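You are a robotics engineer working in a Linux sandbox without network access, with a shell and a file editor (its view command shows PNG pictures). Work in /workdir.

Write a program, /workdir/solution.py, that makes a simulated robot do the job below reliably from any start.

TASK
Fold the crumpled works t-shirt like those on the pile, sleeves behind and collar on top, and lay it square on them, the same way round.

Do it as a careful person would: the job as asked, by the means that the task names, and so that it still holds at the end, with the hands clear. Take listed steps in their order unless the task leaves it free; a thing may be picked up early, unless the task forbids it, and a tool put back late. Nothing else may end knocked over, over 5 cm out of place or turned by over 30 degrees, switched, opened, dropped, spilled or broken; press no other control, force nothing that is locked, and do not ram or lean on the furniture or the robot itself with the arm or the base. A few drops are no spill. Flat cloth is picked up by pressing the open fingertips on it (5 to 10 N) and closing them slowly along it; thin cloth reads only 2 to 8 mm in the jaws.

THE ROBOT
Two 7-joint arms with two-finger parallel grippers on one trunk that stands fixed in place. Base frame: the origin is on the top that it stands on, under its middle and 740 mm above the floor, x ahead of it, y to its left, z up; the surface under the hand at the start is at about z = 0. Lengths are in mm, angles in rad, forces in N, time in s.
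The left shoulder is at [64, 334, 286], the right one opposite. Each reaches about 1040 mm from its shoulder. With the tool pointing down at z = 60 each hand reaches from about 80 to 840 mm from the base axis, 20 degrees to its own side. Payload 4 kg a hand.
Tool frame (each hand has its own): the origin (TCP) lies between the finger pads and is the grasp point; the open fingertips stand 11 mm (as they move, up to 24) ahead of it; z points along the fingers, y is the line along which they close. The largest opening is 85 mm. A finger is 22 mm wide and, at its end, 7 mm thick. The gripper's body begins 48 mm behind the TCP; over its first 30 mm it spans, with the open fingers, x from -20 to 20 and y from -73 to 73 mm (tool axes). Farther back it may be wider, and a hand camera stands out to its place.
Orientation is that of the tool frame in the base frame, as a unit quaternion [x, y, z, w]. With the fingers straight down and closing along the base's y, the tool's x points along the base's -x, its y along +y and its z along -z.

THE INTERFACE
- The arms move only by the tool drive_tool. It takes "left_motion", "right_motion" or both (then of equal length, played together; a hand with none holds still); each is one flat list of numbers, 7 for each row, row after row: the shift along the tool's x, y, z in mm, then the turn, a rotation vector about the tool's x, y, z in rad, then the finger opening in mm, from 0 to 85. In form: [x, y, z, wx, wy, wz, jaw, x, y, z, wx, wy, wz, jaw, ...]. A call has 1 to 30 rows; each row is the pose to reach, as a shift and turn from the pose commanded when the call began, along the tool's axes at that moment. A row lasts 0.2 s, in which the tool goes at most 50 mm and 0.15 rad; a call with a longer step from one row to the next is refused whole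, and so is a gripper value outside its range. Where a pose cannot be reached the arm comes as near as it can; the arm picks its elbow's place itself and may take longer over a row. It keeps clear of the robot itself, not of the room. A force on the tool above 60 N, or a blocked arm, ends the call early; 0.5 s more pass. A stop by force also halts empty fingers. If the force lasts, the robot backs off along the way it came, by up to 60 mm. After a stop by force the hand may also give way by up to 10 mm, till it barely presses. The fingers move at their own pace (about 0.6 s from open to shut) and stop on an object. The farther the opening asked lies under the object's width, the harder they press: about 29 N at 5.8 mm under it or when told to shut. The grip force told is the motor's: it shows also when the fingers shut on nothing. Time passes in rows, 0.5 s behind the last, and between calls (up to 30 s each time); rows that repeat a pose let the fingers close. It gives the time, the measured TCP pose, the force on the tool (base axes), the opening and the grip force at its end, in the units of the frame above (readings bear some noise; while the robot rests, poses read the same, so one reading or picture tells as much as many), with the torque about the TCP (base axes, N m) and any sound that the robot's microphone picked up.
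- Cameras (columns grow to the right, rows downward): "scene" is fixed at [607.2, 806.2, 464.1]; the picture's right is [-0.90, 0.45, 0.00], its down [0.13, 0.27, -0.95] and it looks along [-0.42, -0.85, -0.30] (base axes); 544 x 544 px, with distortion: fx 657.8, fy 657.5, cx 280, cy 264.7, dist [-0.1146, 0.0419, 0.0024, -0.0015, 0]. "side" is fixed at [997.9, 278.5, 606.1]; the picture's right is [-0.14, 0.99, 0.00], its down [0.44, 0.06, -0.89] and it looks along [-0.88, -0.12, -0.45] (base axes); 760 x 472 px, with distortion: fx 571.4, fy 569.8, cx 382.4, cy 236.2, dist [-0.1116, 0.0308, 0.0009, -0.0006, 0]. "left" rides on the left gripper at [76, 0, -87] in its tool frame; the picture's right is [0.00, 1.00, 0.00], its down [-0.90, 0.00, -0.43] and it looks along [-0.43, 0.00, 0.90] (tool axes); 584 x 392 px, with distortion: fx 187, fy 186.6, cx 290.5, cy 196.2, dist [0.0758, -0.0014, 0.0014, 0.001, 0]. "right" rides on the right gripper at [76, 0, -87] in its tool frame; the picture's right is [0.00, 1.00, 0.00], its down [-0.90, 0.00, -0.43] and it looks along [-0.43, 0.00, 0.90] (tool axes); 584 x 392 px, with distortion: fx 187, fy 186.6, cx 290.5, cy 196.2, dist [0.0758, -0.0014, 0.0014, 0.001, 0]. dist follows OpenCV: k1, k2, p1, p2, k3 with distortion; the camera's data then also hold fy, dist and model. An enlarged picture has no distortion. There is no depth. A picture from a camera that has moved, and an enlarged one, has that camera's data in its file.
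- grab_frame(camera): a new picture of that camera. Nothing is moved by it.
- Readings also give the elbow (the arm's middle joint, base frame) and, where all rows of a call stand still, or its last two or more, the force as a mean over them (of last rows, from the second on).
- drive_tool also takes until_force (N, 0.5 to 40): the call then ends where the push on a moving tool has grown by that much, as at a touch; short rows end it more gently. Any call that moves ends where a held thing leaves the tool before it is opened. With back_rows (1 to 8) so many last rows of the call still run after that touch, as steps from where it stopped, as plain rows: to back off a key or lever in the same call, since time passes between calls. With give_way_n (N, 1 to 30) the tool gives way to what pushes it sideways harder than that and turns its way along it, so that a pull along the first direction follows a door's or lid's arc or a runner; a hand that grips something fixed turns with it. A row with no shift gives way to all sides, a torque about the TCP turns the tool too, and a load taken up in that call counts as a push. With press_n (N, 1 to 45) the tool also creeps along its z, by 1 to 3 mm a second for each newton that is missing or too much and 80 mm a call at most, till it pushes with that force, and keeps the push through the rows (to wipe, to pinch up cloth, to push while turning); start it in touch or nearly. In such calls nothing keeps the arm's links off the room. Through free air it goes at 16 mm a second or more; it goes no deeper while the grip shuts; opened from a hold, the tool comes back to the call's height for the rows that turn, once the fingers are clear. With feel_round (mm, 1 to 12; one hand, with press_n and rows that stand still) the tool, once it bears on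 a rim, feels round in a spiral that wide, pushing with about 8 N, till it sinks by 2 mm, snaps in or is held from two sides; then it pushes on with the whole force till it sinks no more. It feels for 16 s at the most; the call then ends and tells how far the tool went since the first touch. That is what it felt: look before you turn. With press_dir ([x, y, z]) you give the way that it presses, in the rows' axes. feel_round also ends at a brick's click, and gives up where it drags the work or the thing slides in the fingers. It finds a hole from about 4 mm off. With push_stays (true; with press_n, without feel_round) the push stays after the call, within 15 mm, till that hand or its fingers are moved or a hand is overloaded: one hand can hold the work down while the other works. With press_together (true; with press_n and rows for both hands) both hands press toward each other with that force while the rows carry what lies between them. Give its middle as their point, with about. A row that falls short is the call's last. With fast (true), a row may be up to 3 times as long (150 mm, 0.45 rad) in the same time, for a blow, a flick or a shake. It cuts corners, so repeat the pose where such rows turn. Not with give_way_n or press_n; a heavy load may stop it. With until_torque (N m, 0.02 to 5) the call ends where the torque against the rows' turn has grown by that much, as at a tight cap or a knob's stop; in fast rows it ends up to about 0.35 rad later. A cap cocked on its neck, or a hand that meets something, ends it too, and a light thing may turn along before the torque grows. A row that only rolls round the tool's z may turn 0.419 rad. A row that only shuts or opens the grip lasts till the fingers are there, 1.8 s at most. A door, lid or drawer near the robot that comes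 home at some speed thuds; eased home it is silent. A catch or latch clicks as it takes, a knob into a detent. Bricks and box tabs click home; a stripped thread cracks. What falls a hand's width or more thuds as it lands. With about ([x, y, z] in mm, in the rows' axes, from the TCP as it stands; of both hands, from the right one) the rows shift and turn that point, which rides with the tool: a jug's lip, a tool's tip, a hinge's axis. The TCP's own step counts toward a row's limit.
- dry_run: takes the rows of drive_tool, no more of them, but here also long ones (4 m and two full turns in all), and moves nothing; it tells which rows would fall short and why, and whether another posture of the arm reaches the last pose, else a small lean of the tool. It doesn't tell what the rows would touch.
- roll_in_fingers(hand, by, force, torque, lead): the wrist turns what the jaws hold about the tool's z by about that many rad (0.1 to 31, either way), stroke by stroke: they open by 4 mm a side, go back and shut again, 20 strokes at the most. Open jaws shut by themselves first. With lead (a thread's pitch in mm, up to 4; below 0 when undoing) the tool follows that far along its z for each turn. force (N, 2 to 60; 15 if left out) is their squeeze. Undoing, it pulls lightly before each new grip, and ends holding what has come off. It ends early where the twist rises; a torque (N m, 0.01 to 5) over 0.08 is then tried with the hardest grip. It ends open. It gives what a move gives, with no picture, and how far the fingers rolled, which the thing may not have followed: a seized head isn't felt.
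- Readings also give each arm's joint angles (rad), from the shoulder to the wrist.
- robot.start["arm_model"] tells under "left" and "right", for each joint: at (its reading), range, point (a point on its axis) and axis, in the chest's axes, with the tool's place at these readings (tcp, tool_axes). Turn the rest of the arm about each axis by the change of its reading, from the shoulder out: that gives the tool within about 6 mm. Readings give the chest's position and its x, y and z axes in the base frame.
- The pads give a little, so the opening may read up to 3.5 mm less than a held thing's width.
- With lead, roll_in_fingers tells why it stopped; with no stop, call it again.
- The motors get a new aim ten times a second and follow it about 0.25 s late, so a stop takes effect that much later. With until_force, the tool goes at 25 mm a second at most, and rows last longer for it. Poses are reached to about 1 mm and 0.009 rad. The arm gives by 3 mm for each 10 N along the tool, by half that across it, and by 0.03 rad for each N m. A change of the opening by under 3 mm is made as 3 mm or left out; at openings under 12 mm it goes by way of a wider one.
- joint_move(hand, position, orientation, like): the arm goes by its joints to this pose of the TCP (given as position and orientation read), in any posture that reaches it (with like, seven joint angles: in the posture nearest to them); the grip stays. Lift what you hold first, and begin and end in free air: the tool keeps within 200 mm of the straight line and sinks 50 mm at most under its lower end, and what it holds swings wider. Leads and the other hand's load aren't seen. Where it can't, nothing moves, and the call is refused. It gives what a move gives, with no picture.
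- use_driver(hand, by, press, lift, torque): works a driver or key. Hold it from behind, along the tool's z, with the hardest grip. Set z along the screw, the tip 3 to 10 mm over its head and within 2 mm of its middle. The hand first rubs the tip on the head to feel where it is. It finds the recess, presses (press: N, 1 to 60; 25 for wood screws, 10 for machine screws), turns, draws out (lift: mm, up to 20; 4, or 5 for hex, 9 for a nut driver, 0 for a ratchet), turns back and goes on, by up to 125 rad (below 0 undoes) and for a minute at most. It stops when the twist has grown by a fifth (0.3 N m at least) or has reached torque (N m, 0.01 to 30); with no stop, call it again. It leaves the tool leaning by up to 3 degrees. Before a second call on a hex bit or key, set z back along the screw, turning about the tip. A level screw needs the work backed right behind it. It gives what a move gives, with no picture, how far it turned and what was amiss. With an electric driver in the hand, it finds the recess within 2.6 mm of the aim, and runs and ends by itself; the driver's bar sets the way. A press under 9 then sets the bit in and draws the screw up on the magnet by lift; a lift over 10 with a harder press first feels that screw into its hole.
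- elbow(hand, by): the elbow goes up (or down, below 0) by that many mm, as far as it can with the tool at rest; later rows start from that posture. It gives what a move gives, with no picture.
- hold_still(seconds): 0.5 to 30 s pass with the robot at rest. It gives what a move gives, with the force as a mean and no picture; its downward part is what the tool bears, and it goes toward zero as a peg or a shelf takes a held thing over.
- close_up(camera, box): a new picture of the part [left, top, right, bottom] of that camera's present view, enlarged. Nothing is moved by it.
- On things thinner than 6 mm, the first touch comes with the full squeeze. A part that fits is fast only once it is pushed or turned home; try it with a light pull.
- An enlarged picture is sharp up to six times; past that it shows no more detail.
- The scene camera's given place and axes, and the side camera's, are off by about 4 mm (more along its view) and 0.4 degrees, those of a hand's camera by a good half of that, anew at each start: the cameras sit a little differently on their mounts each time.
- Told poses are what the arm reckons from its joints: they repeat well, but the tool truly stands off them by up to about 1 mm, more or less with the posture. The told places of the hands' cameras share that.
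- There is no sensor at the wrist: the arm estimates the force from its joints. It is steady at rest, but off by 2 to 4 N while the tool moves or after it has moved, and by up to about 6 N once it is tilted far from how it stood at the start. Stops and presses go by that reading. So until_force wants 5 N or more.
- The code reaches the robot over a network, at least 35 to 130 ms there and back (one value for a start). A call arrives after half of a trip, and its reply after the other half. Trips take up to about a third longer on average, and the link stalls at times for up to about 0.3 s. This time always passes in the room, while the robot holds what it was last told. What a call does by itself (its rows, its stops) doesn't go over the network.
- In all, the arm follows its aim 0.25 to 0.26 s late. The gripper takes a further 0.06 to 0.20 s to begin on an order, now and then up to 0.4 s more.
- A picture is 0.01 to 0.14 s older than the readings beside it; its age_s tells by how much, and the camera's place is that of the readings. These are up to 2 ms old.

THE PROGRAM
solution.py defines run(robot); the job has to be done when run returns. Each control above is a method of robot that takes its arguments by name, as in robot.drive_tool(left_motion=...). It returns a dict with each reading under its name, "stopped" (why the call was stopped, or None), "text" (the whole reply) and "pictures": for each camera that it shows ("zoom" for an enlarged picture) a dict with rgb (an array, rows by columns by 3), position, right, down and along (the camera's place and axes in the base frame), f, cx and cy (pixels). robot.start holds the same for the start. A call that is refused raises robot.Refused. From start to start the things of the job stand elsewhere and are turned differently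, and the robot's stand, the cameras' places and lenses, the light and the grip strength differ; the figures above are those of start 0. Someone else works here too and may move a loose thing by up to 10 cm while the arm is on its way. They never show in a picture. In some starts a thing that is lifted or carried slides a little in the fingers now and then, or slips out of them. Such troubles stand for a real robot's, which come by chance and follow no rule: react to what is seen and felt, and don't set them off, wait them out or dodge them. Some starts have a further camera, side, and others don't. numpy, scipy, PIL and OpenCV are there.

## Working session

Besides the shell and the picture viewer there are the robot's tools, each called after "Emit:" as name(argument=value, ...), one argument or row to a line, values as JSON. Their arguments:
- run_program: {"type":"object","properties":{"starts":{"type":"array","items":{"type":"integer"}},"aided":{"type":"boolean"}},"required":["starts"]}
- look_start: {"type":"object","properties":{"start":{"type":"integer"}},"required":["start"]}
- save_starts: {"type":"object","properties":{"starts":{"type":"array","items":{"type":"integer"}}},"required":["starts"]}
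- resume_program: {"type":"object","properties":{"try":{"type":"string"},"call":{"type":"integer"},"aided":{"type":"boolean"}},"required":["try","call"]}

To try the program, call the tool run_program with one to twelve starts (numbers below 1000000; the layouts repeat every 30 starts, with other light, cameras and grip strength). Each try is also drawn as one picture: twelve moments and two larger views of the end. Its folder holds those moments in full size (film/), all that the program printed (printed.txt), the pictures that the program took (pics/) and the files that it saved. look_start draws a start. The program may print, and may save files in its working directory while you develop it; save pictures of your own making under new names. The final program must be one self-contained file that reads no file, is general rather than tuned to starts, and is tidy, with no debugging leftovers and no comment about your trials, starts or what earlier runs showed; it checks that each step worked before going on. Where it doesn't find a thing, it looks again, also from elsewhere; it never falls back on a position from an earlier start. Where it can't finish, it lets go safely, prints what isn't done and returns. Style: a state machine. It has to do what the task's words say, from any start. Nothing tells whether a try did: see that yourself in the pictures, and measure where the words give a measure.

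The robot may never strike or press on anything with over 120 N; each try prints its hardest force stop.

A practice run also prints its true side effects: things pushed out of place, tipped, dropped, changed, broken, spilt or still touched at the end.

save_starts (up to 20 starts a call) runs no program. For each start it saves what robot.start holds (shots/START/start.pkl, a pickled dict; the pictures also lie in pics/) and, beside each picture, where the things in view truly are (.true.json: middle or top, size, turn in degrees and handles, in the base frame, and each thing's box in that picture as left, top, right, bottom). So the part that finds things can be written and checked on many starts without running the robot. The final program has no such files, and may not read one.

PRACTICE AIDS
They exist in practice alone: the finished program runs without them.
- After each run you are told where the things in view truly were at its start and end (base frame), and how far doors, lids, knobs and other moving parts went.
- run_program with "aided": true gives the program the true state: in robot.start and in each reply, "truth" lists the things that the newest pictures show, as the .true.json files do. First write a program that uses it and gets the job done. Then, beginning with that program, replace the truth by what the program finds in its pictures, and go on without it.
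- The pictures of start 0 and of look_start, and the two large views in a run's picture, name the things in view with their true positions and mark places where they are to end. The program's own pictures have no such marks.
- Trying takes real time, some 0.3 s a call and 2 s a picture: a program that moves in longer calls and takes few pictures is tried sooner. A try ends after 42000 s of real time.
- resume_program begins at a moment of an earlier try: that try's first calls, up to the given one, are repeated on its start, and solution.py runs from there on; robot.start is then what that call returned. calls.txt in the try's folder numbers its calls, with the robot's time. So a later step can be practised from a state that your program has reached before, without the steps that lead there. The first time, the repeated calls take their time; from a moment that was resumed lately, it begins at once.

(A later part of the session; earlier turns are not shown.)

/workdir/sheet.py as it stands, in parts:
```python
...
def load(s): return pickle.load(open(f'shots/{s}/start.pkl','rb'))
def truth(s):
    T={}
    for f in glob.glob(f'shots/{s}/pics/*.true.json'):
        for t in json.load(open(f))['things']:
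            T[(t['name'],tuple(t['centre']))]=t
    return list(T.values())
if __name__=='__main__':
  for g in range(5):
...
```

View /workdir/v/sheet0.png

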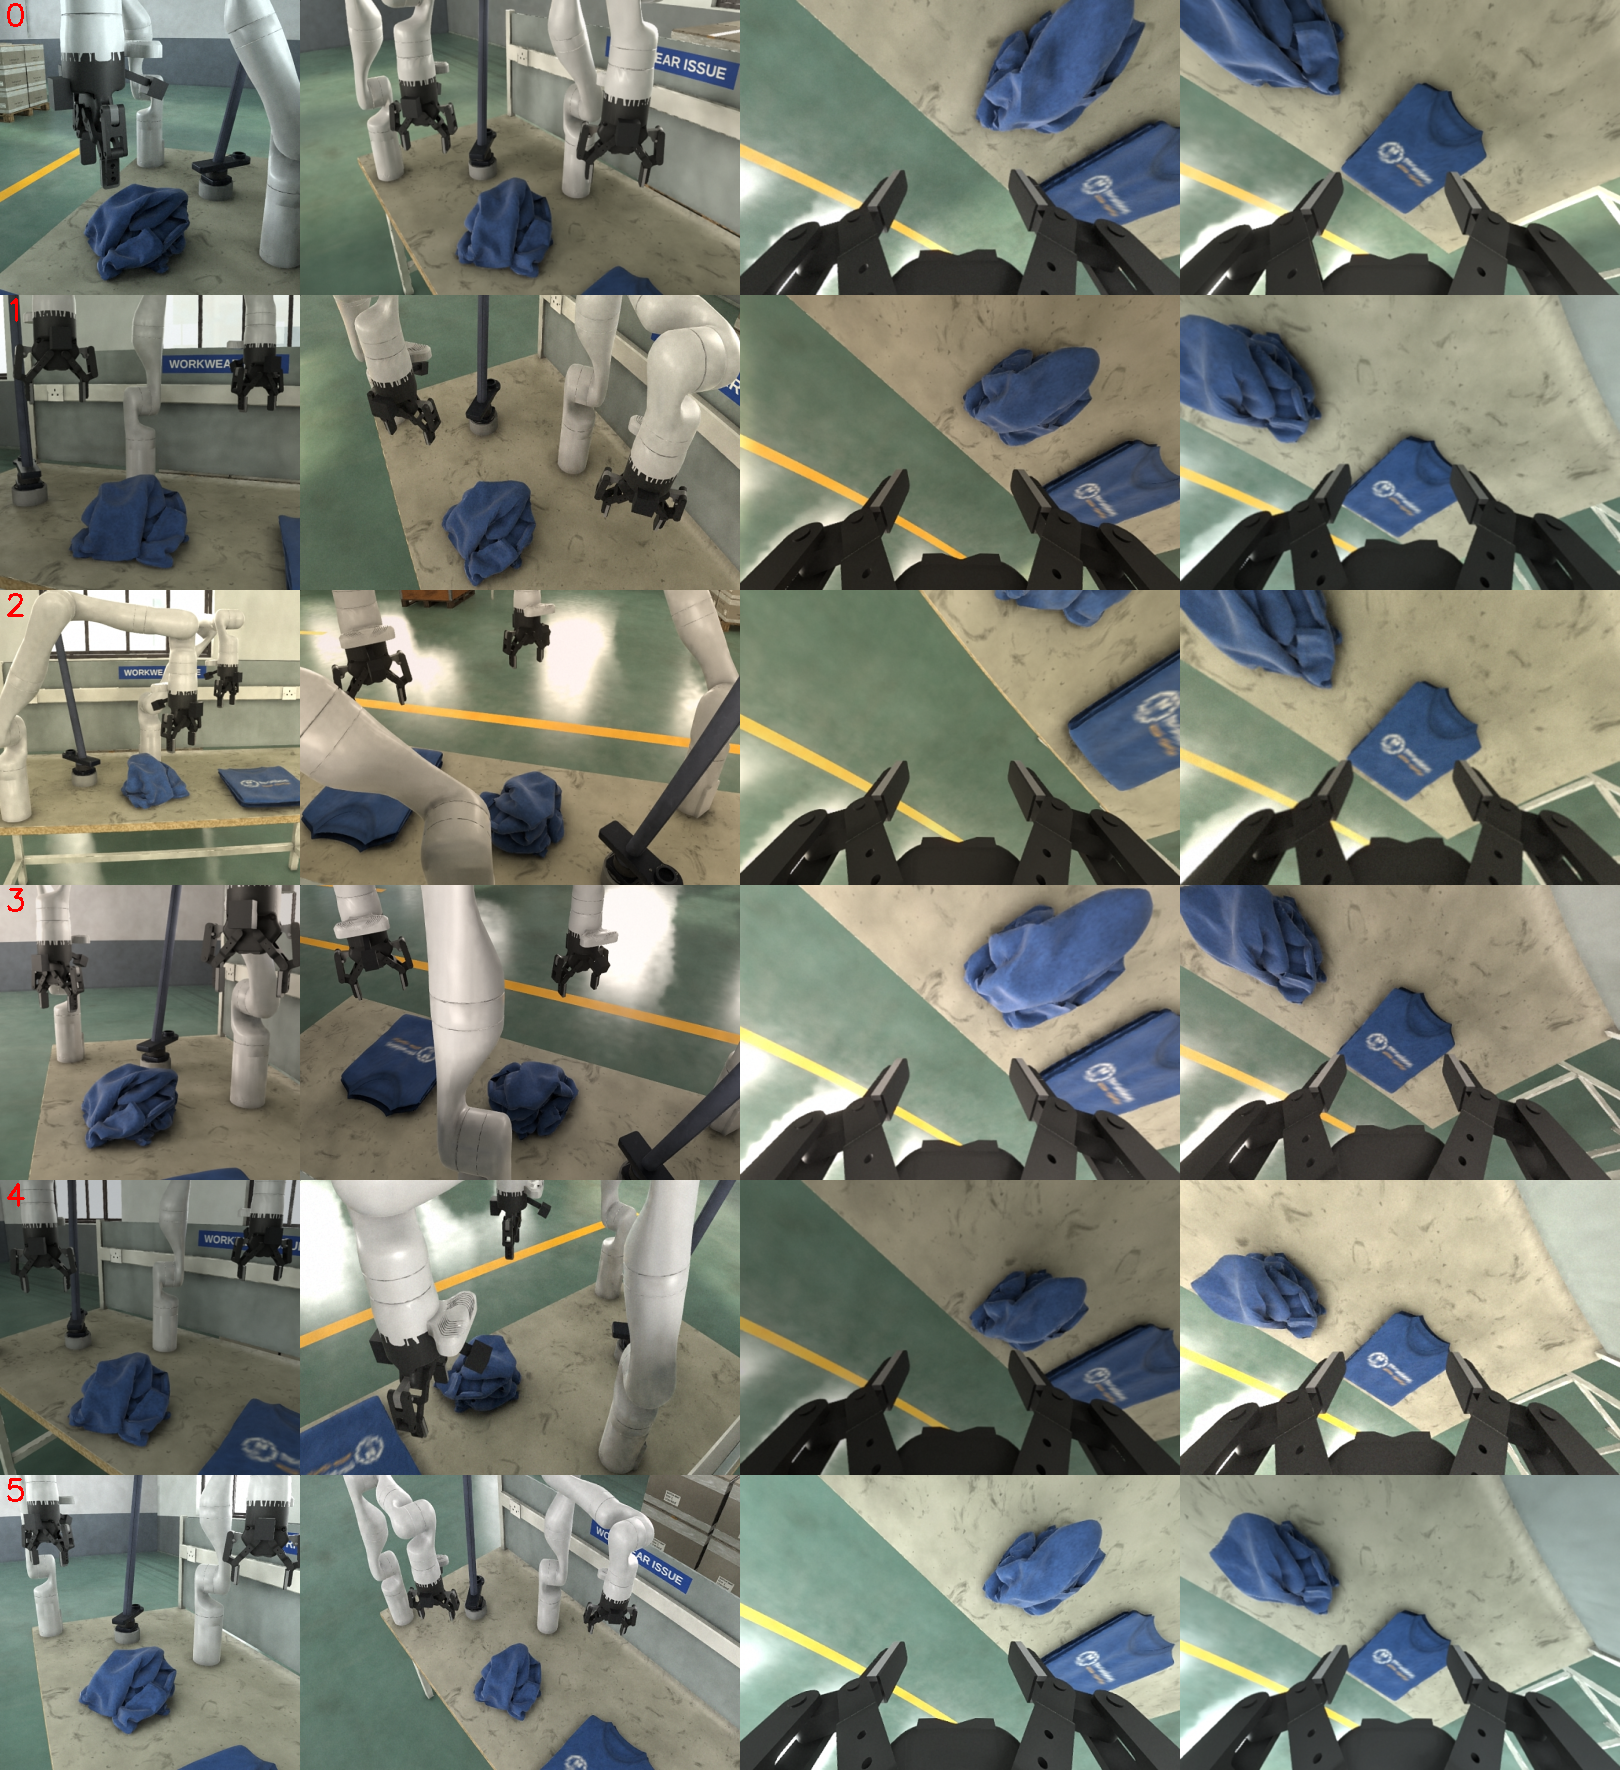

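View /workdir/v/sheet1.png

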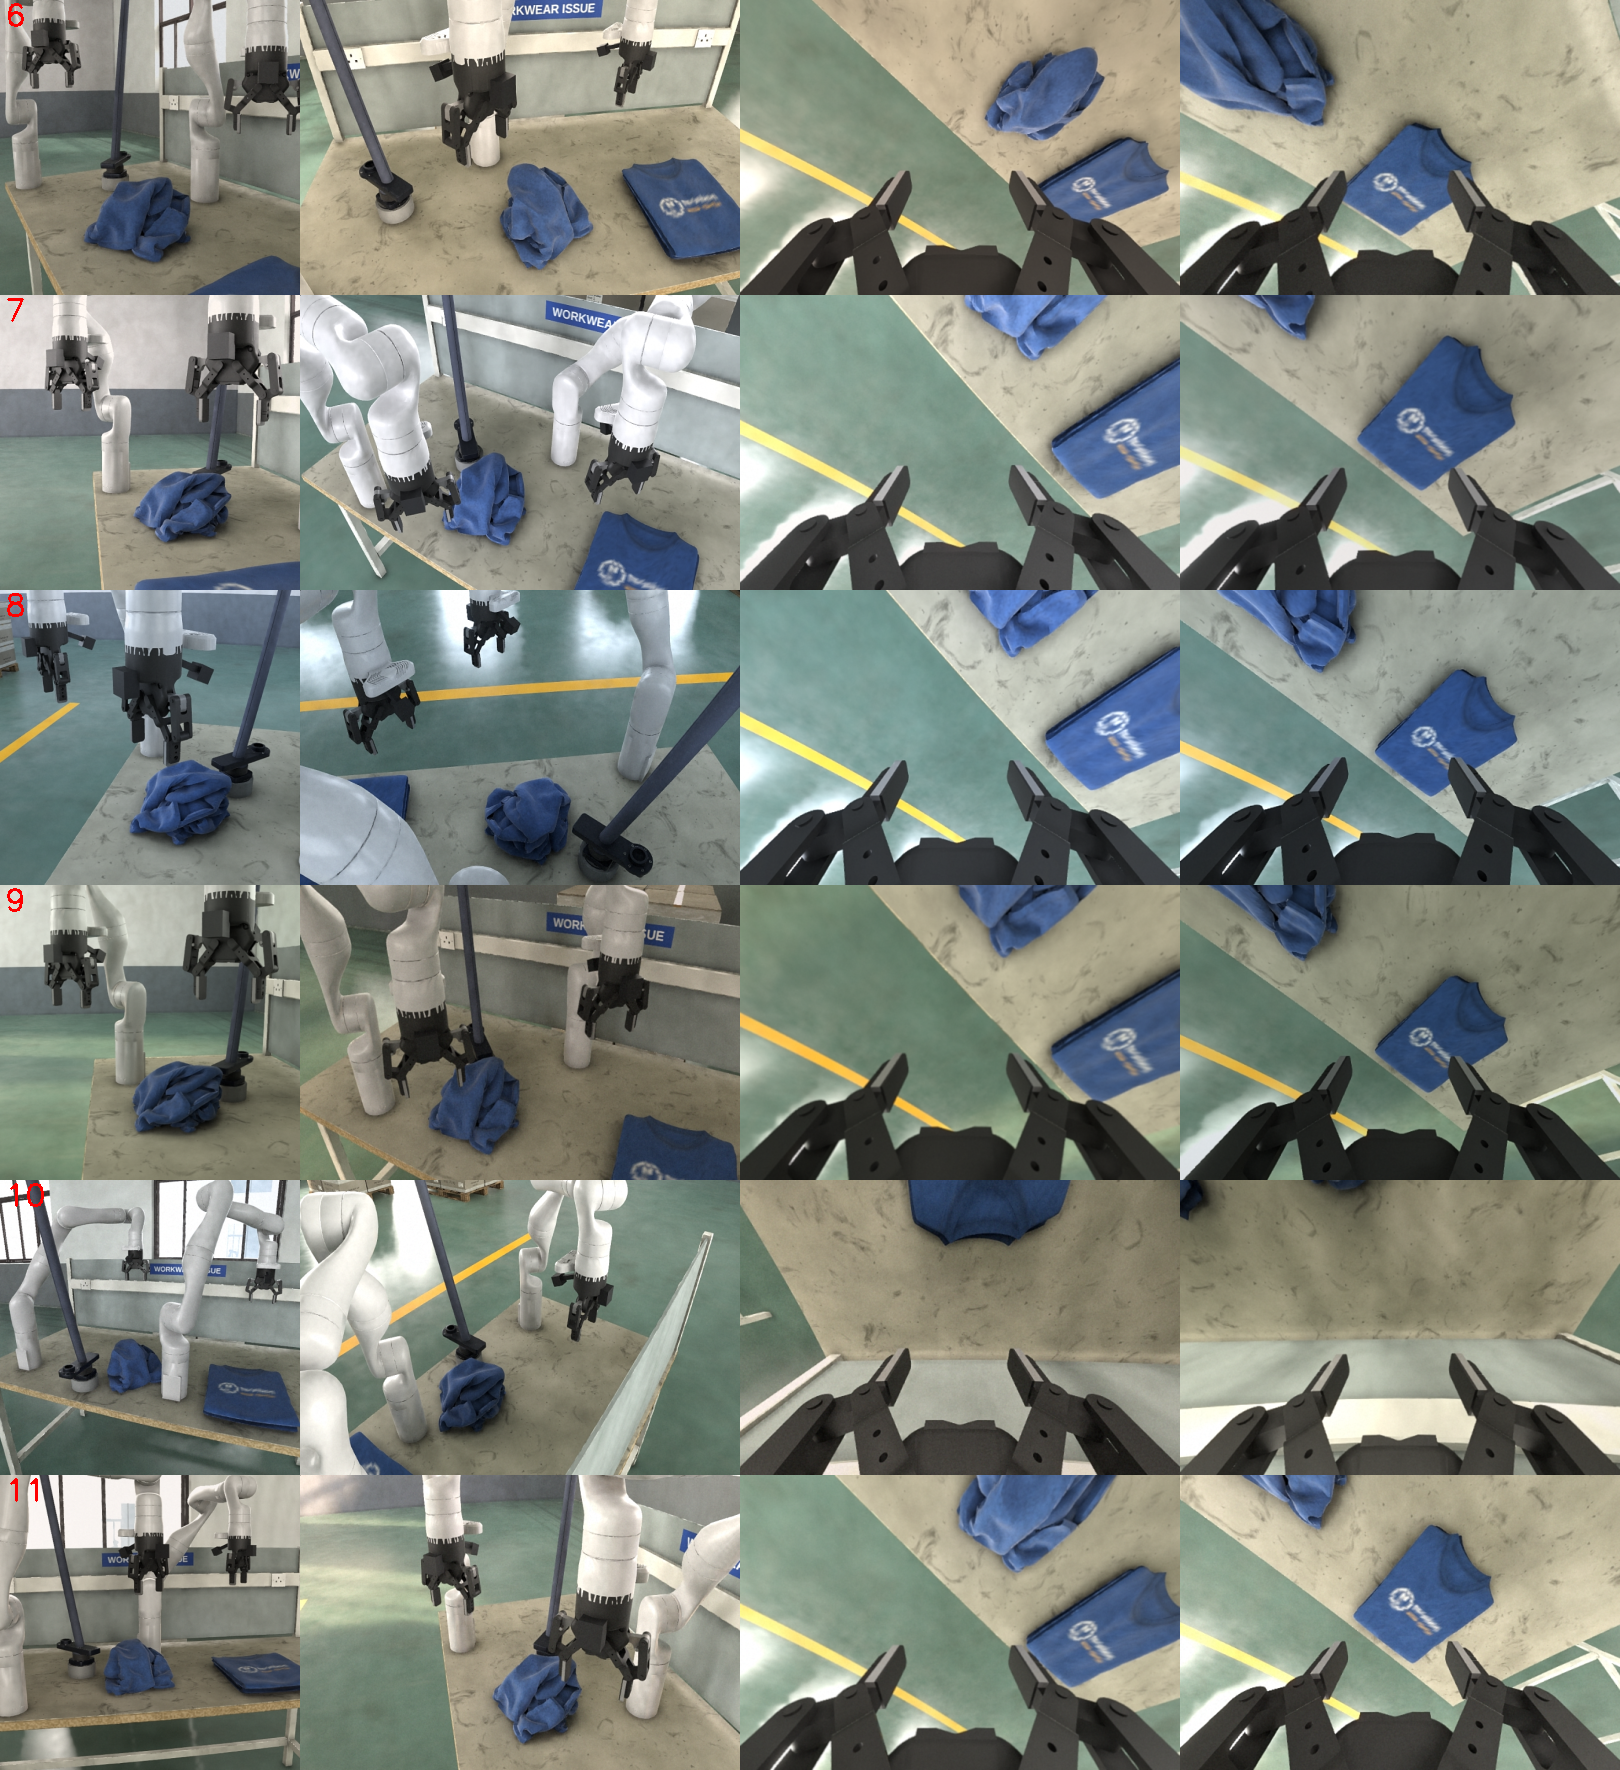

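View /workdir/v/sheet4.png

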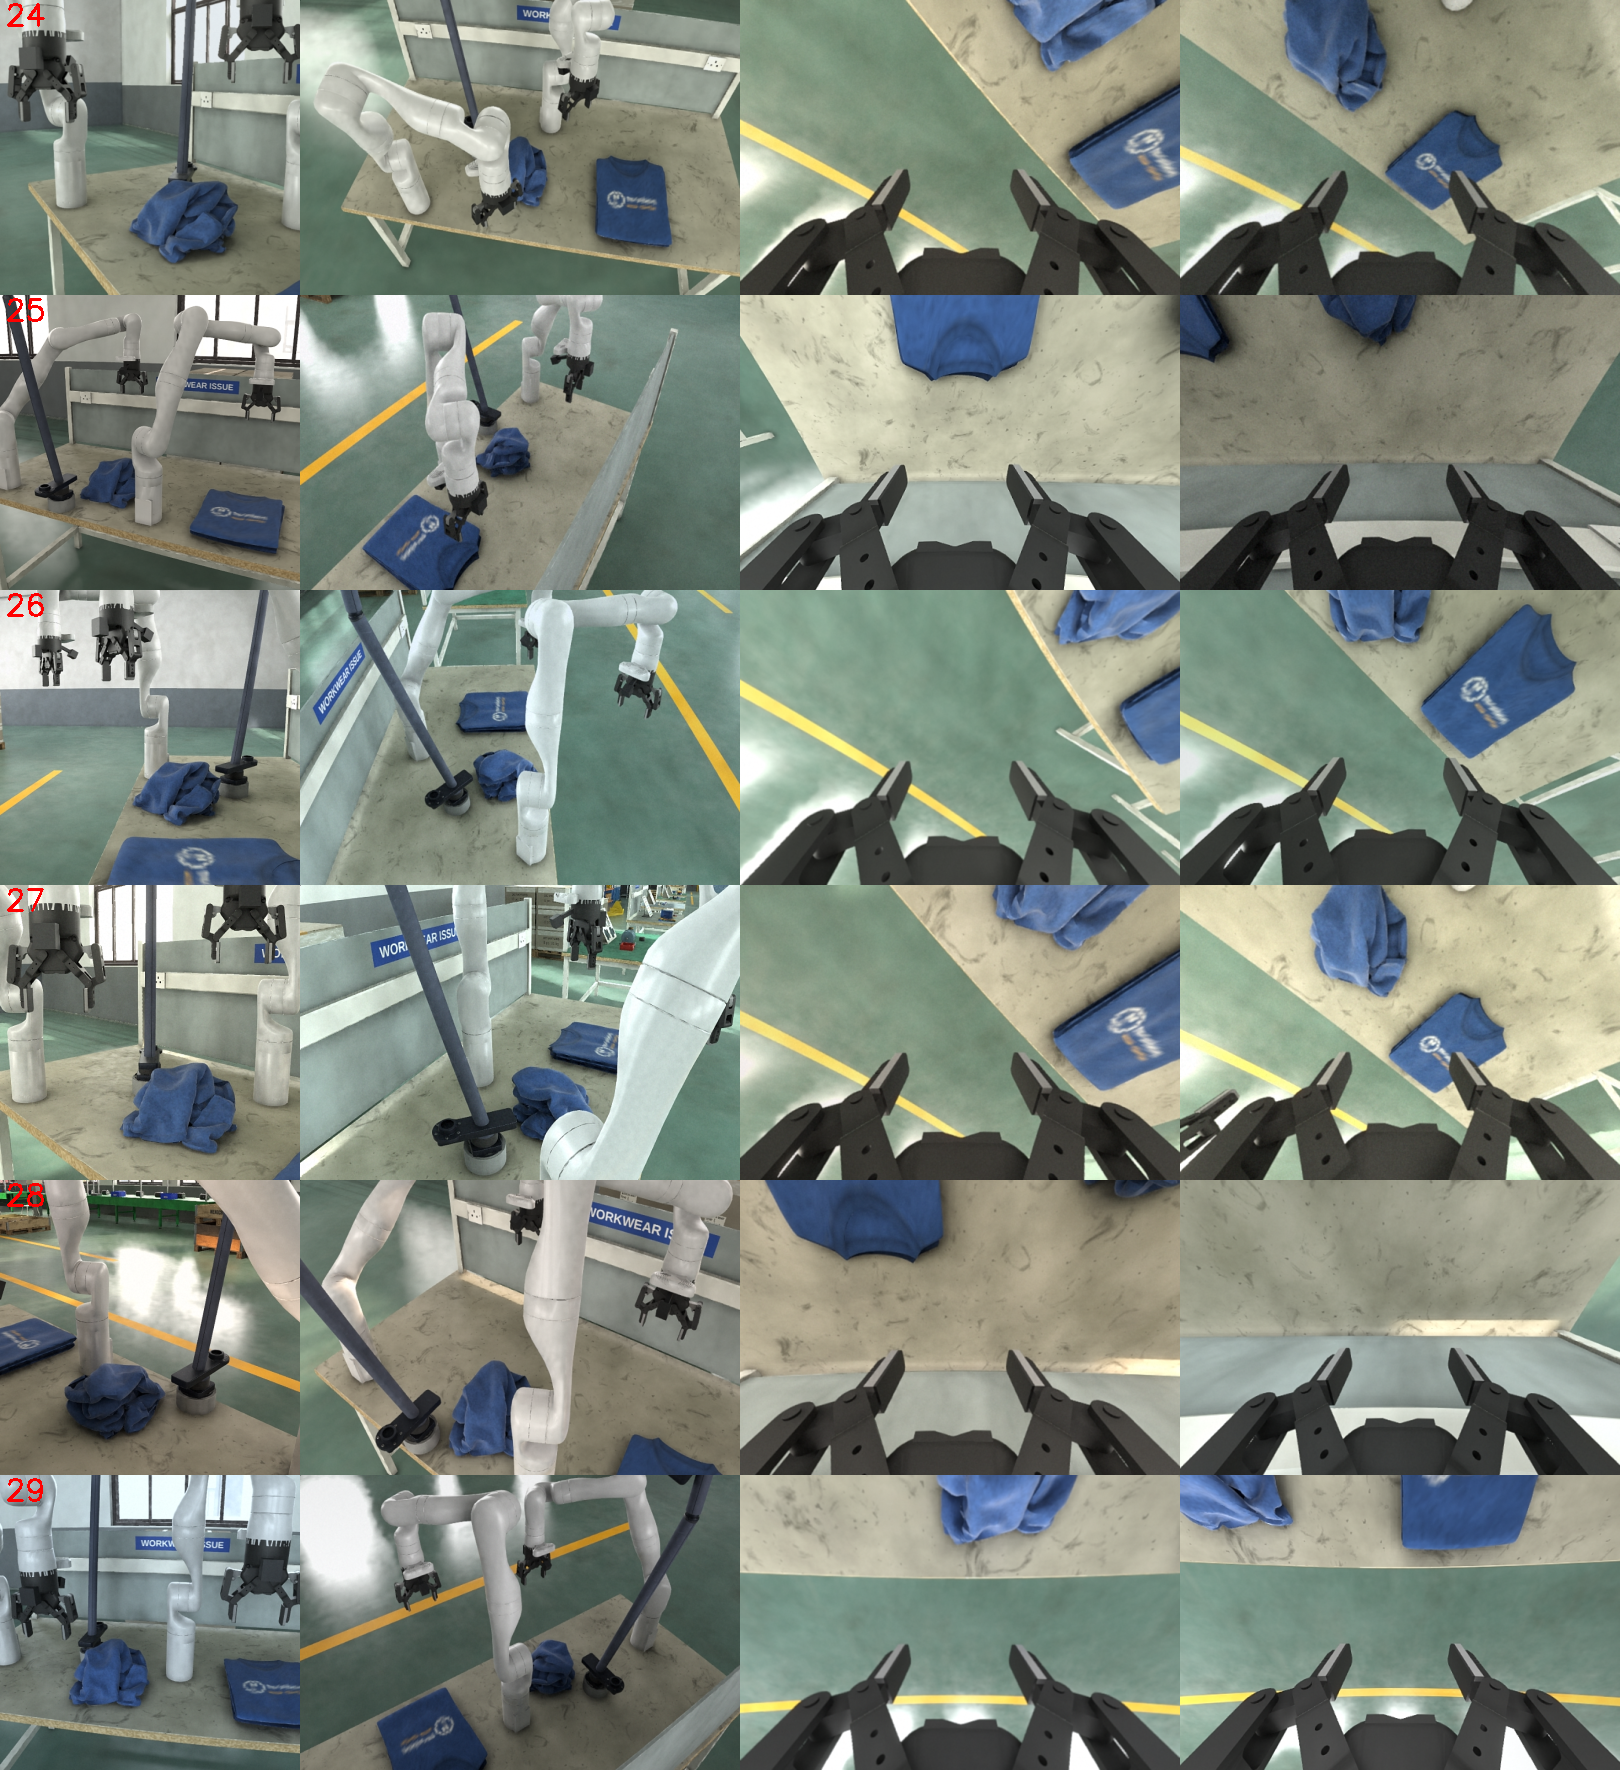

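```bash
cd /workdir; cat > geo.py <<'E'
import numpy as np,cv2
def proj(p,P):
    P=np.asarray(P,float); d=P-np.asarray(p['position'])
    z=d@np.asarray(p['along']); zz=np.where(z>1e-6,z,1e-6)
    x=d@np.asarray(p['right'])/zz; y=d@np.asarray(p['down'])/zz
    k=p.get('dist'); r2=x*x+y*y
    if k is not None:
        k1,k2,p1,p2,k3=k; rad=1+k1*r2+k2*r2*r2+k3*r2**3
        x,y=x*rad+2*p1*x*y+p2*(r2+2*x*x), y*rad+p1*(r2+2*y*y)+2*p2*x*y
    u=p['f']*x+p['cx']; v=p.get('fy',p['f'])*y+p['cy']
    ok=(z>1)&(r2<(6 if p['f']<300 else 1.2))
    return np.stack([u,v],-1),ok
def ortho(p,x0,x1,y0,y1,s,z=0):
    # image: up = +x, left = +y
    X,Y=np.meshgrid(np.arange(x1,x0,-s),np.arange(y1,y0,-s),indexing='ij')
    uv,ok=proj(p,np.stack([X,Y,np.full(X.shape,z)],-1))
    uv[~ok]=-1
    return cv2.remap(p['rgb'],uv[...,0].astype('f4'),uv[...,1].astype('f4'),cv2.INTER_LINEAR)
E
python3 - <<'E'
from sheet import *; from geo import *
import json
for s in range(30):
    for t in truth(s):
        if t['name']=='works t-shirt':
            c=np.array(t['centre']); oc=np.array(t['own_corners']); n=np.array(t['neck'])
            d=oc[3]-oc[0]
            print(s,c,np.round(np.degrees(np.arctan2(d[1],d[0]))),np.round(np.linalg.norm(oc[:,:2]-c[:2],axis=1)),oc[:,2],np.round(np.linalg.norm(n[:2]-c[:2])))
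rows=[]
for s in [2,24,6,25,29]:
    d=load(s); rows.append(np.hstack([ortho(d['pictures'][c],-900,1300,-1100,1300,6) for c in ['scene','side','right','left']]))
cv2.imwrite('v/a.png',np.vstack(rows)[...,::-1])
E
```

```text
0 [305. 158.  45.] 14.0 [ 12.  86.  27. 126.] [55.  2.  1.  1.] 38.0
1 [355. 189.  45.] -20.0 [ 12.  87.  27. 126.] [55.  2.  1.  1.] 39.0
2 [253. 107.  45.] 4.0 [ 12.  87.  26. 126.] [55.  2.  1.  1.] 39.0
3 [314. 144.  45.] -24.0 [ 12.  87.  27. 126.] [55.  2.  1.  1.] 39.0
4 [431. 180.  45.] -9.0 [ 12.  87.  27. 125.] [55.  1.  1.  1.] 39.0
5 [353. 207.  45.] -1.0 [ 11.  87.  27. 126.] [55.  1.  1.  1.] 39.0
6 [350. 218.  45.] 3.0 [ 12.  87.  26. 126.] [55.  2.  1.  1.] 39.0
7 [191.  38.  45.] -12.0 [ 12.  86.  27. 126.] [55.  1.  1.  1.] 39.0
8 [197.  36.  45.] -26.0 [ 12.  86.  27. 126.] [55.  2.  1.  1.] 39.0
9 [193. -37.  45.] -27.0 [ 12.  87.  27. 127.] [55.  1.  1.  1.] 39.0
10 [ 153. -135.   45.] -115.0 [ 12.  86.  26. 127.] [55.  1.  1.  1.] 39.0
11 [194.  76.  45.] -14.0 [ 12.  87.  27. 127.] [55.  1.  1.  1.] 39.0
12 [180.  16.  45.] 4.0 [ 12.  87.  27. 126.] [55.  1.  1.  1.] 39.0
13 [197.  28.  45.] -28.0 [ 12.  86.  26. 126.] [54.  1.  1.  1.] 39.0
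14 [ 194. -187.   45.] -117.0 [ 12.  86.  26. 126.] [55.  2.  1.  1.] 38.0
15 [182.  20.  45.] 17.0 [ 12.  87.  27. 126.] [55.  1.  1.  1.] 39.0
16 [ 171. -153.   45.] -87.0 [ 12.  86.  27. 125.] [55.  1.  1.  1.] 38.0
17 [291. 141.  45.] 20.0 [ 12.  86.  27. 126.] [55.  1.  1.  1.] 38.0
18 [201. -30.  45.] -10.0 [ 11.  87.  27. 127.] [55.  2.  1.  1.] 39.0
19 [385. 136.  45.] 3.0 [ 11.  86.  26. 126.] [55.  1.  1.  1.] 39.0
20 [125. 127.  45.] 87.0 [ 12.  86.  26. 126.] [55.  1.  1.  1.] 38.0
21 [244. 110.  45.] 7.0 [ 12.  86.  26. 126.] [55.  1.  1.  1.] 39.0
22 [399. 171.  45.] -14.0 [ 12.  86.  28. 126.] [55.  1.  1.  1.] 39.0
23 [207. -58.  45.] -6.0 [ 11.  86.  26. 127.] [55.  2.  1.  1.] 39.0
24 [194.  64.  45.] -25.0 [ 12.  86.  27. 126.] [55.  1.  1.  1.] 39.0
25 [ 202. -133.   45.] -162.0 [ 12.  86.  27. 126.] [55.  1.  1.  1.] 39.0
26 [197. -35.  45.] 19.0 [ 11.  87.  27. 127.] [55.  1.  1.  1.] 39.0
27 [207.  99.  45.] -2.0 [ 12.  86.  27. 126.] [55.  1.  1.  1.] 39.0
28 [ 174. -135.   45.] -127.0 [ 12.  86.  27. 127.] [55.  1.  1.  1.] 39.0
29 [144. 125.  45.] 26.0 [ 12.  87.  26. 127.] [55.  1.  1.  1.] 39.0
```

View /workdir/v/sheet2.png

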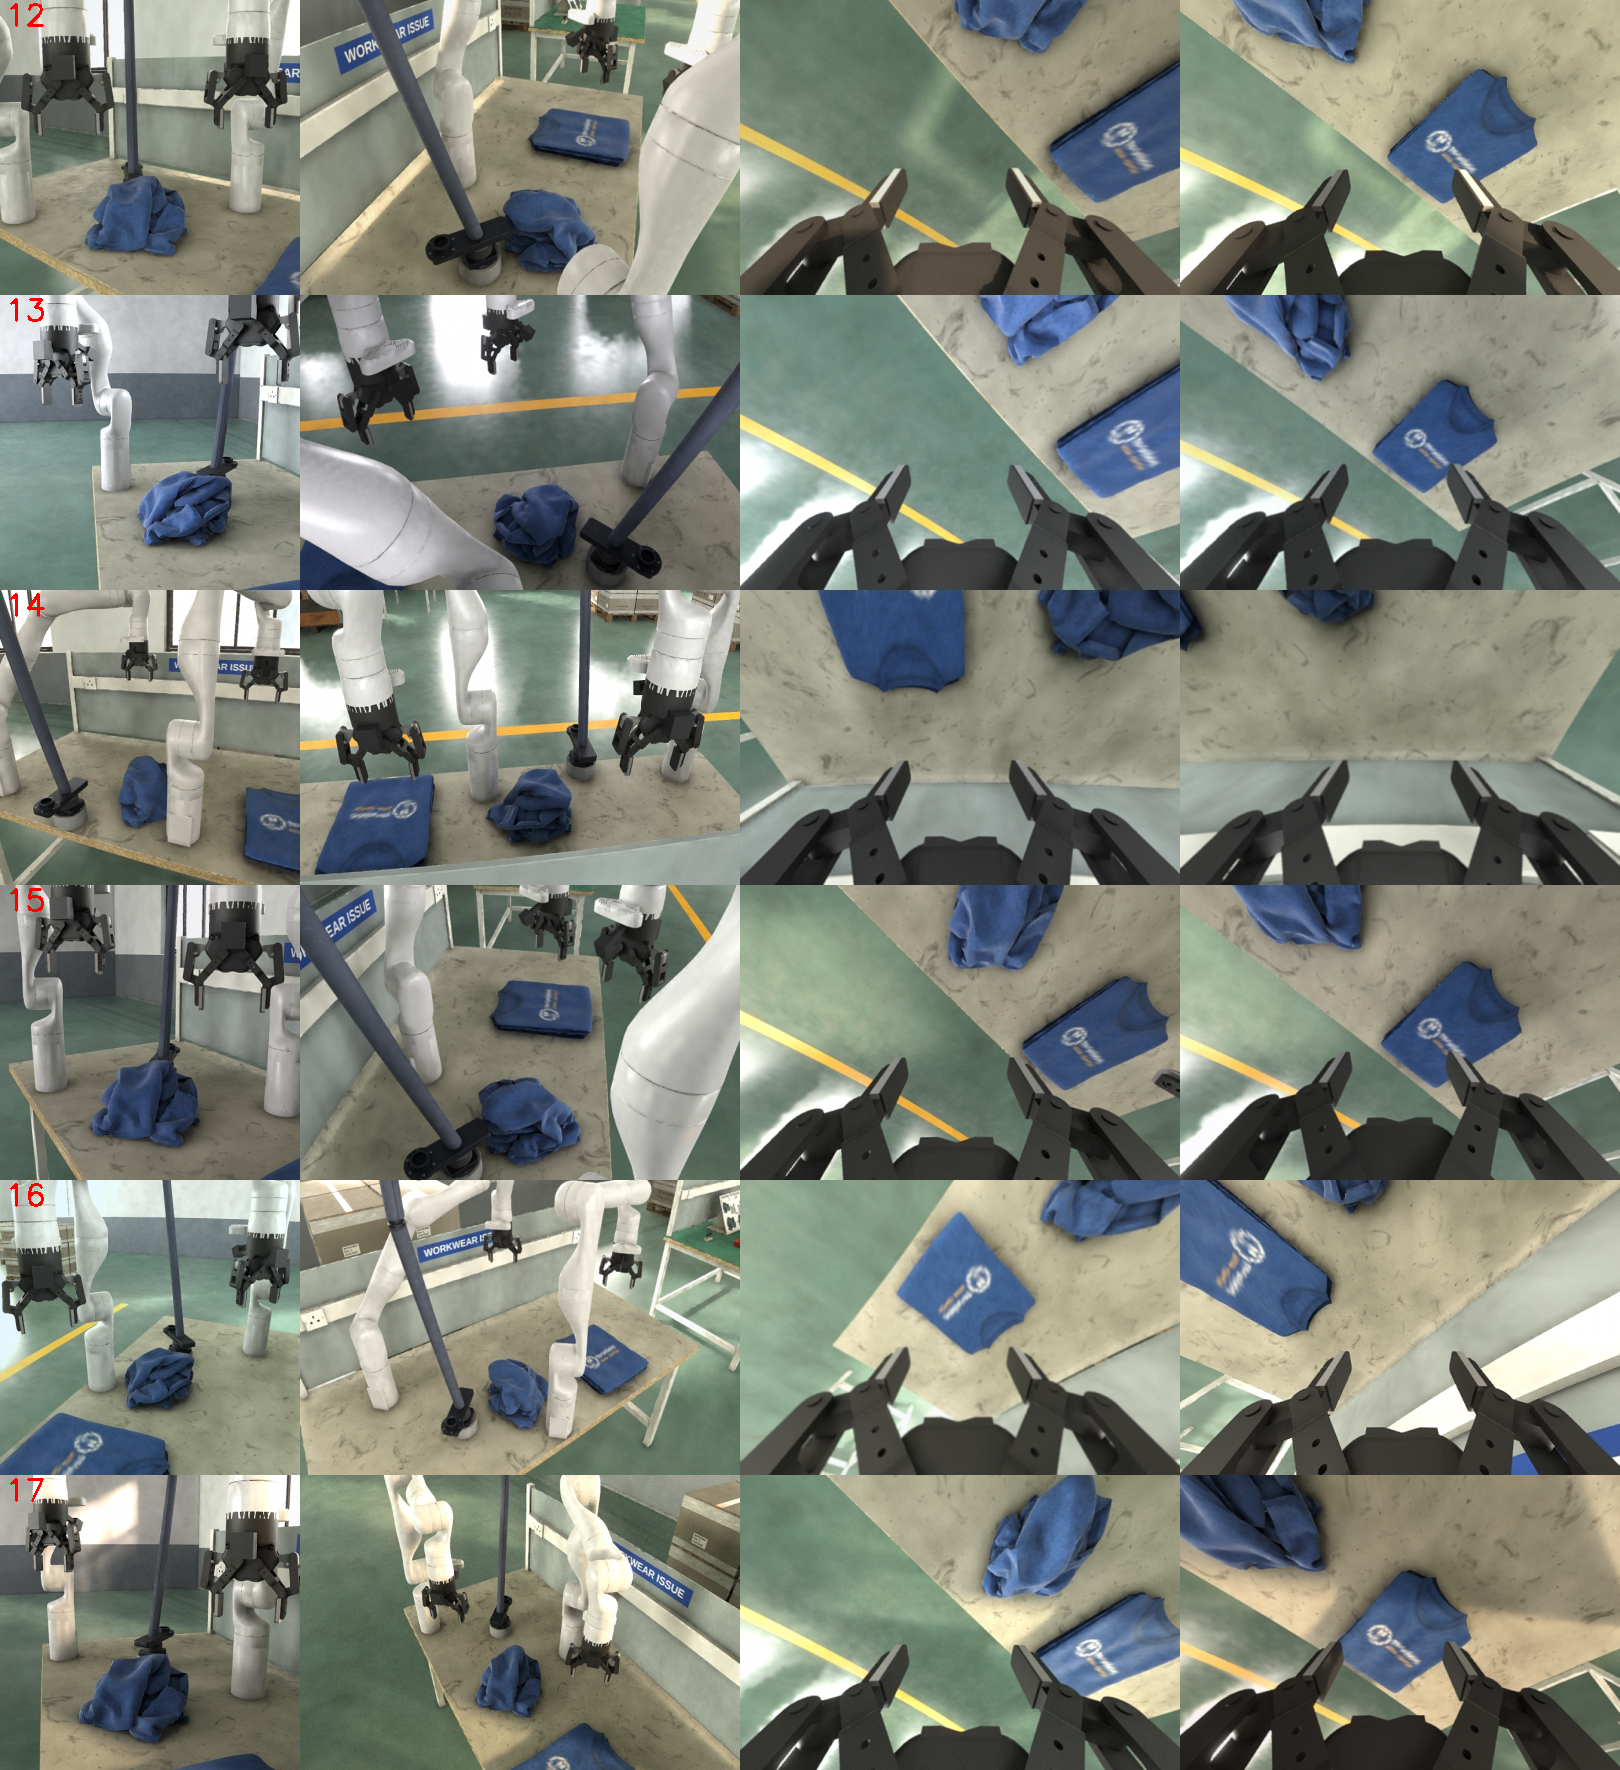

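View /workdir/v/sheet3.png

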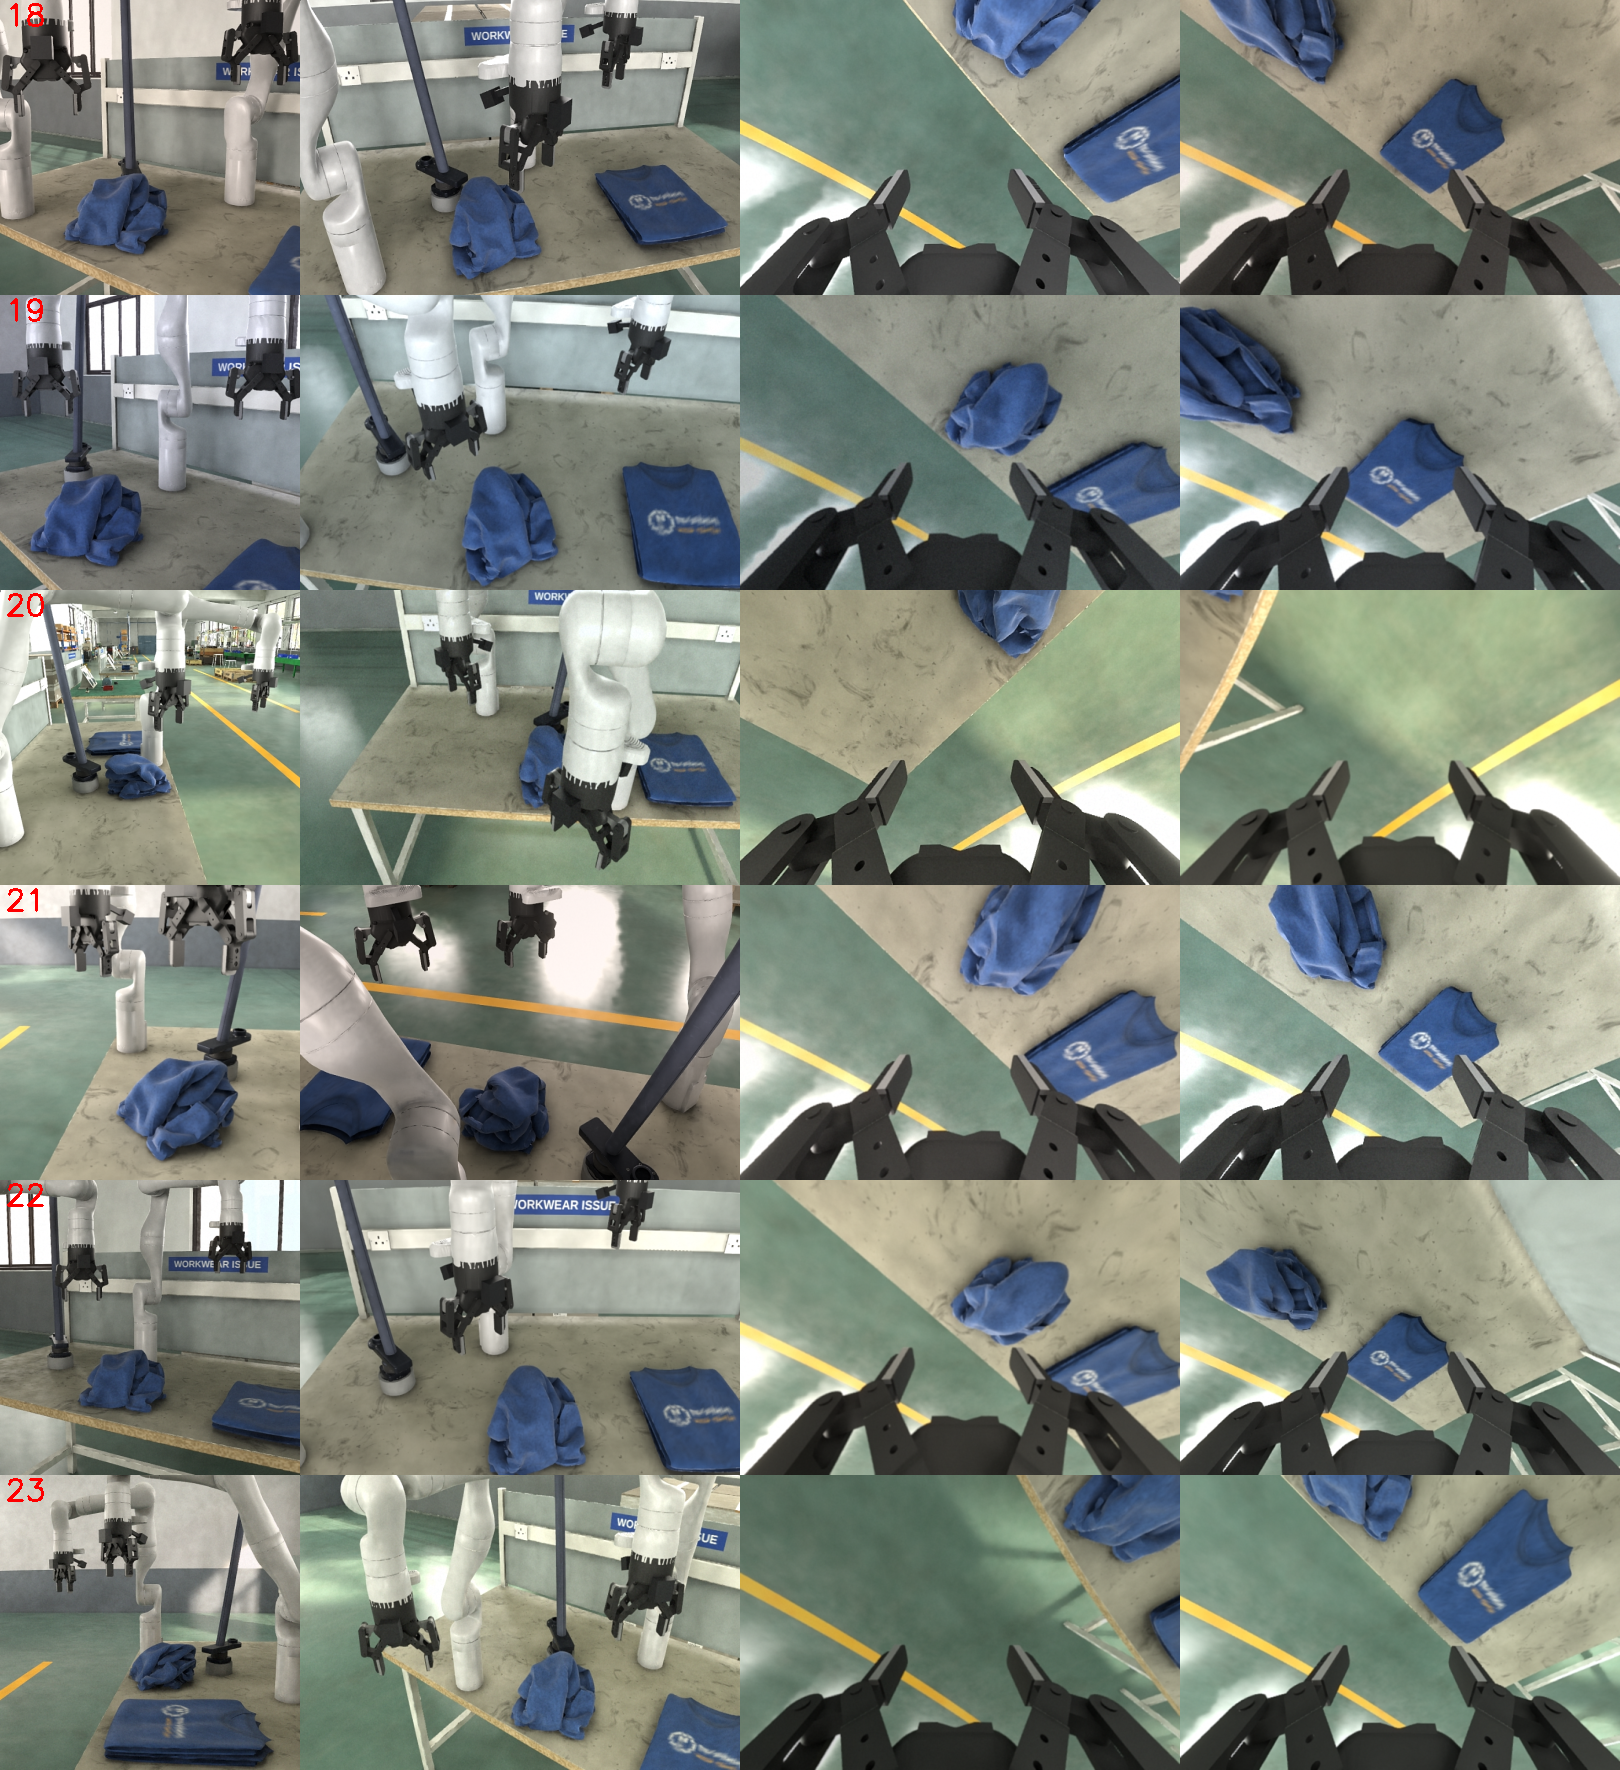

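```bash
cd /workdir; cat > lay.py <<'E'
from sheet import *; from geo import *
def frame(s):
    # bench frame: origin under top pile centre; u along the bench (to the pile's end), v toward back panel
    T=[t for t in truth(s) if t['name'].startswith('folded') and t['centre'][2]>20]
    if not T: return None
    t=T[0]; a=np.radians(t['yaw']-1)
    return np.array(t['centre'][:2]),a
if __name__=='__main__':
  acc=[]
  for s in range(30):
    f=frame(s)
    if f is None: continue
    o,a=f; U=np.array([np.cos(a),np.sin(a)]); V=np.array([-U[1],U[0]])
    tb=lambda p:np.round([(np.array(p[:2])-o)@U,(np.array(p[:2])-o)@V])
    sh=[t for t in truth(s) if t['name']=='works t-shirt'][0]
    oc=np.array(sh['own_corners']); d=oc[3]-oc[0]
    print(s,'heading',round(-np.degrees(a)),'robot',tb([0,0]),'L',tb([60,330]),'R',tb([60,-330]),'heap',tb(sh['centre']),np.round(np.degrees(np.arctan2(d[1],d[0])-a)))
    dd=load(s)
    X,Y=np.meshgrid(np.arange(-1500,600,2.),np.arange(900,-500,-2.))
    P=np.concatenate([o+X[...,None]*U+Y[...,None]*V,np.zeros(X.shape+(1,))],-1)
    for c in ['side','scene','left','right']:
        p=dd['pictures'][c]; uv,ok=proj(p,P); uv[~ok]=-10
        im=cv2.remap(p['rgb'],uv[...,0].astype('f4'),uv[...,1].astype('f4'),cv2.INTER_LINEAR)
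        if c in('side','scene'): acc.append(im)
  A=np.array(acc); M=A.sum(-1)>0
  out=np.zeros(A.shape[1:],np.uint8)
  for r in range(0,A.shape[1],50):
    B=A[:,r:r+50].astype('f4'); B[~M[:,r:r+50]]=np.nan
    out[r:r+50]=np.nan_to_num(np.nanmedian(B,0))
  for x in range(-1500,600,100):
      cv2.line(out,((x+1500)//2,0),((x+1500)//2,10),(255,0,0)); cv2.putText(out,str(x),((x+1500)//2-15,22),0,.35,(255,0,0))
  for y in range(-500,900,100):
      cv2.line(out,(0,(900-y)//2),(10,(900-y)//2),(255,0,0)); cv2.putText(out,str(y),(12,(900-y)//2+4),0,.35,(255,0,0))
  cv2.imwrite('v/a.png',out[...,::-1])
E
python3 lay.py 2>/dev/null
```

```text
0 heading -45 robot [-725.  123.] L [-450.  314.] R [-916. -153.] heap [-398.   19.] -31.0
1 heading -45 robot [-826.  123.] L [-550.  314.] R [-1017.  -153.] heap [-441.    6.] -65.0
2 heading -45 robot [-676.  123.] L [-400.  314.] R [-867. -153.] heap [-421.   20.] -41.0
3 heading -45 robot [-725.  123.] L [-450.  314.] R [-916. -153.] heap [-402.    3.] -69.0
4 heading -45 robot [-826.  123.] L [-550.  314.] R [-1017.  -153.] heap [-394.  -54.] -54.0
5 heading -45 robot [-826.  123.] L [-550.  314.] R [-1017.  -153.] heap [-430.   20.] -46.0
6 heading -45 robot [-826.  123.] L [-550.  314.] R [-1017.  -153.] heap [-424.   30.] -42.0
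7 heading -45 robot [-626.  123.] L [-351.  314.] R [-817. -153.] heap [-465.   15.] -57.0
8 heading -45 robot [-626.  123.] L [-351.  314.] R [-817. -153.] heap [-462.    9.] -71.0
9 heading -45 robot [-626.  173.] L [-350.  364.] R [-817. -103.] heap [-515.   11.] -72.0
10 heading 90 robot [-576. -127.] L [-906.  -67.] R [-246.  -67.] heap [-441.   26.] -25.0
11 heading -45 robot [-626.  123.] L [-351.  314.] R [-817. -153.] heap [-436.   40.] -59.0
12 heading -45 robot [-626.  123.] L [-351.  314.] R [-817. -153.] heap [-488.    7.] -41.0
13 heading -45 robot [-626.  123.] L [-351.  314.] R [-817. -153.] heap [-467.    4.] -73.0
14 heading 90 robot [-626. -177.] L [-956. -117.] R [-296. -117.] heap [-439.   17.] -27.0
15 heading -45 robot [-626.  123.] L [-351.  314.] R [-817. -153.] heap [-484.    8.] -28.0
16 heading 45 robot [-626.   23.] L [-817.  299.] R [-350. -168.] heap [-397.   36.] -42.0
17 heading -45 robot [-725.  123.] L [-450.  314.] R [-916. -153.] heap [-420.   17.] -25.0
18 heading -45 robot [-626.  123.] L [-351.  314.] R [-817. -153.] heap [-506.  -40.] -55.0
19 heading -45 robot [-826.  123.] L [-550.  314.] R [-1017.  -153.] heap [-457.  -53.] -42.0
21 heading -45 robot [-676.  123.] L [-400.  314.] R [-867. -153.] heap [-426.   28.] -38.0
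23 heading -45 robot [-526.  123.] L [-250.  314.] R [-717. -153.] heap [-421.  -64.] -51.0
24 heading -45 robot [-626.  123.] L [-351.  314.] R [-817. -153.] heap [-444.   31.] -70.0
25 heading 90 robot [-626. -177.] L [-956. -117.] R [-296. -117.] heap [-493.   25.] -72.0
27 heading -45 robot [-626.  123.] L [-351.  314.] R [-817. -153.] heap [-410.   47.] -47.0
28 heading 90 robot [-626. -177.] L [-956. -117.] R [-296. -117.] heap [-491.   -3.] -37.0
29 heading -90 robot [-626.  123.] L [-296.   63.] R [-956.   63.] heap [-501.  -21.] -64.0
```

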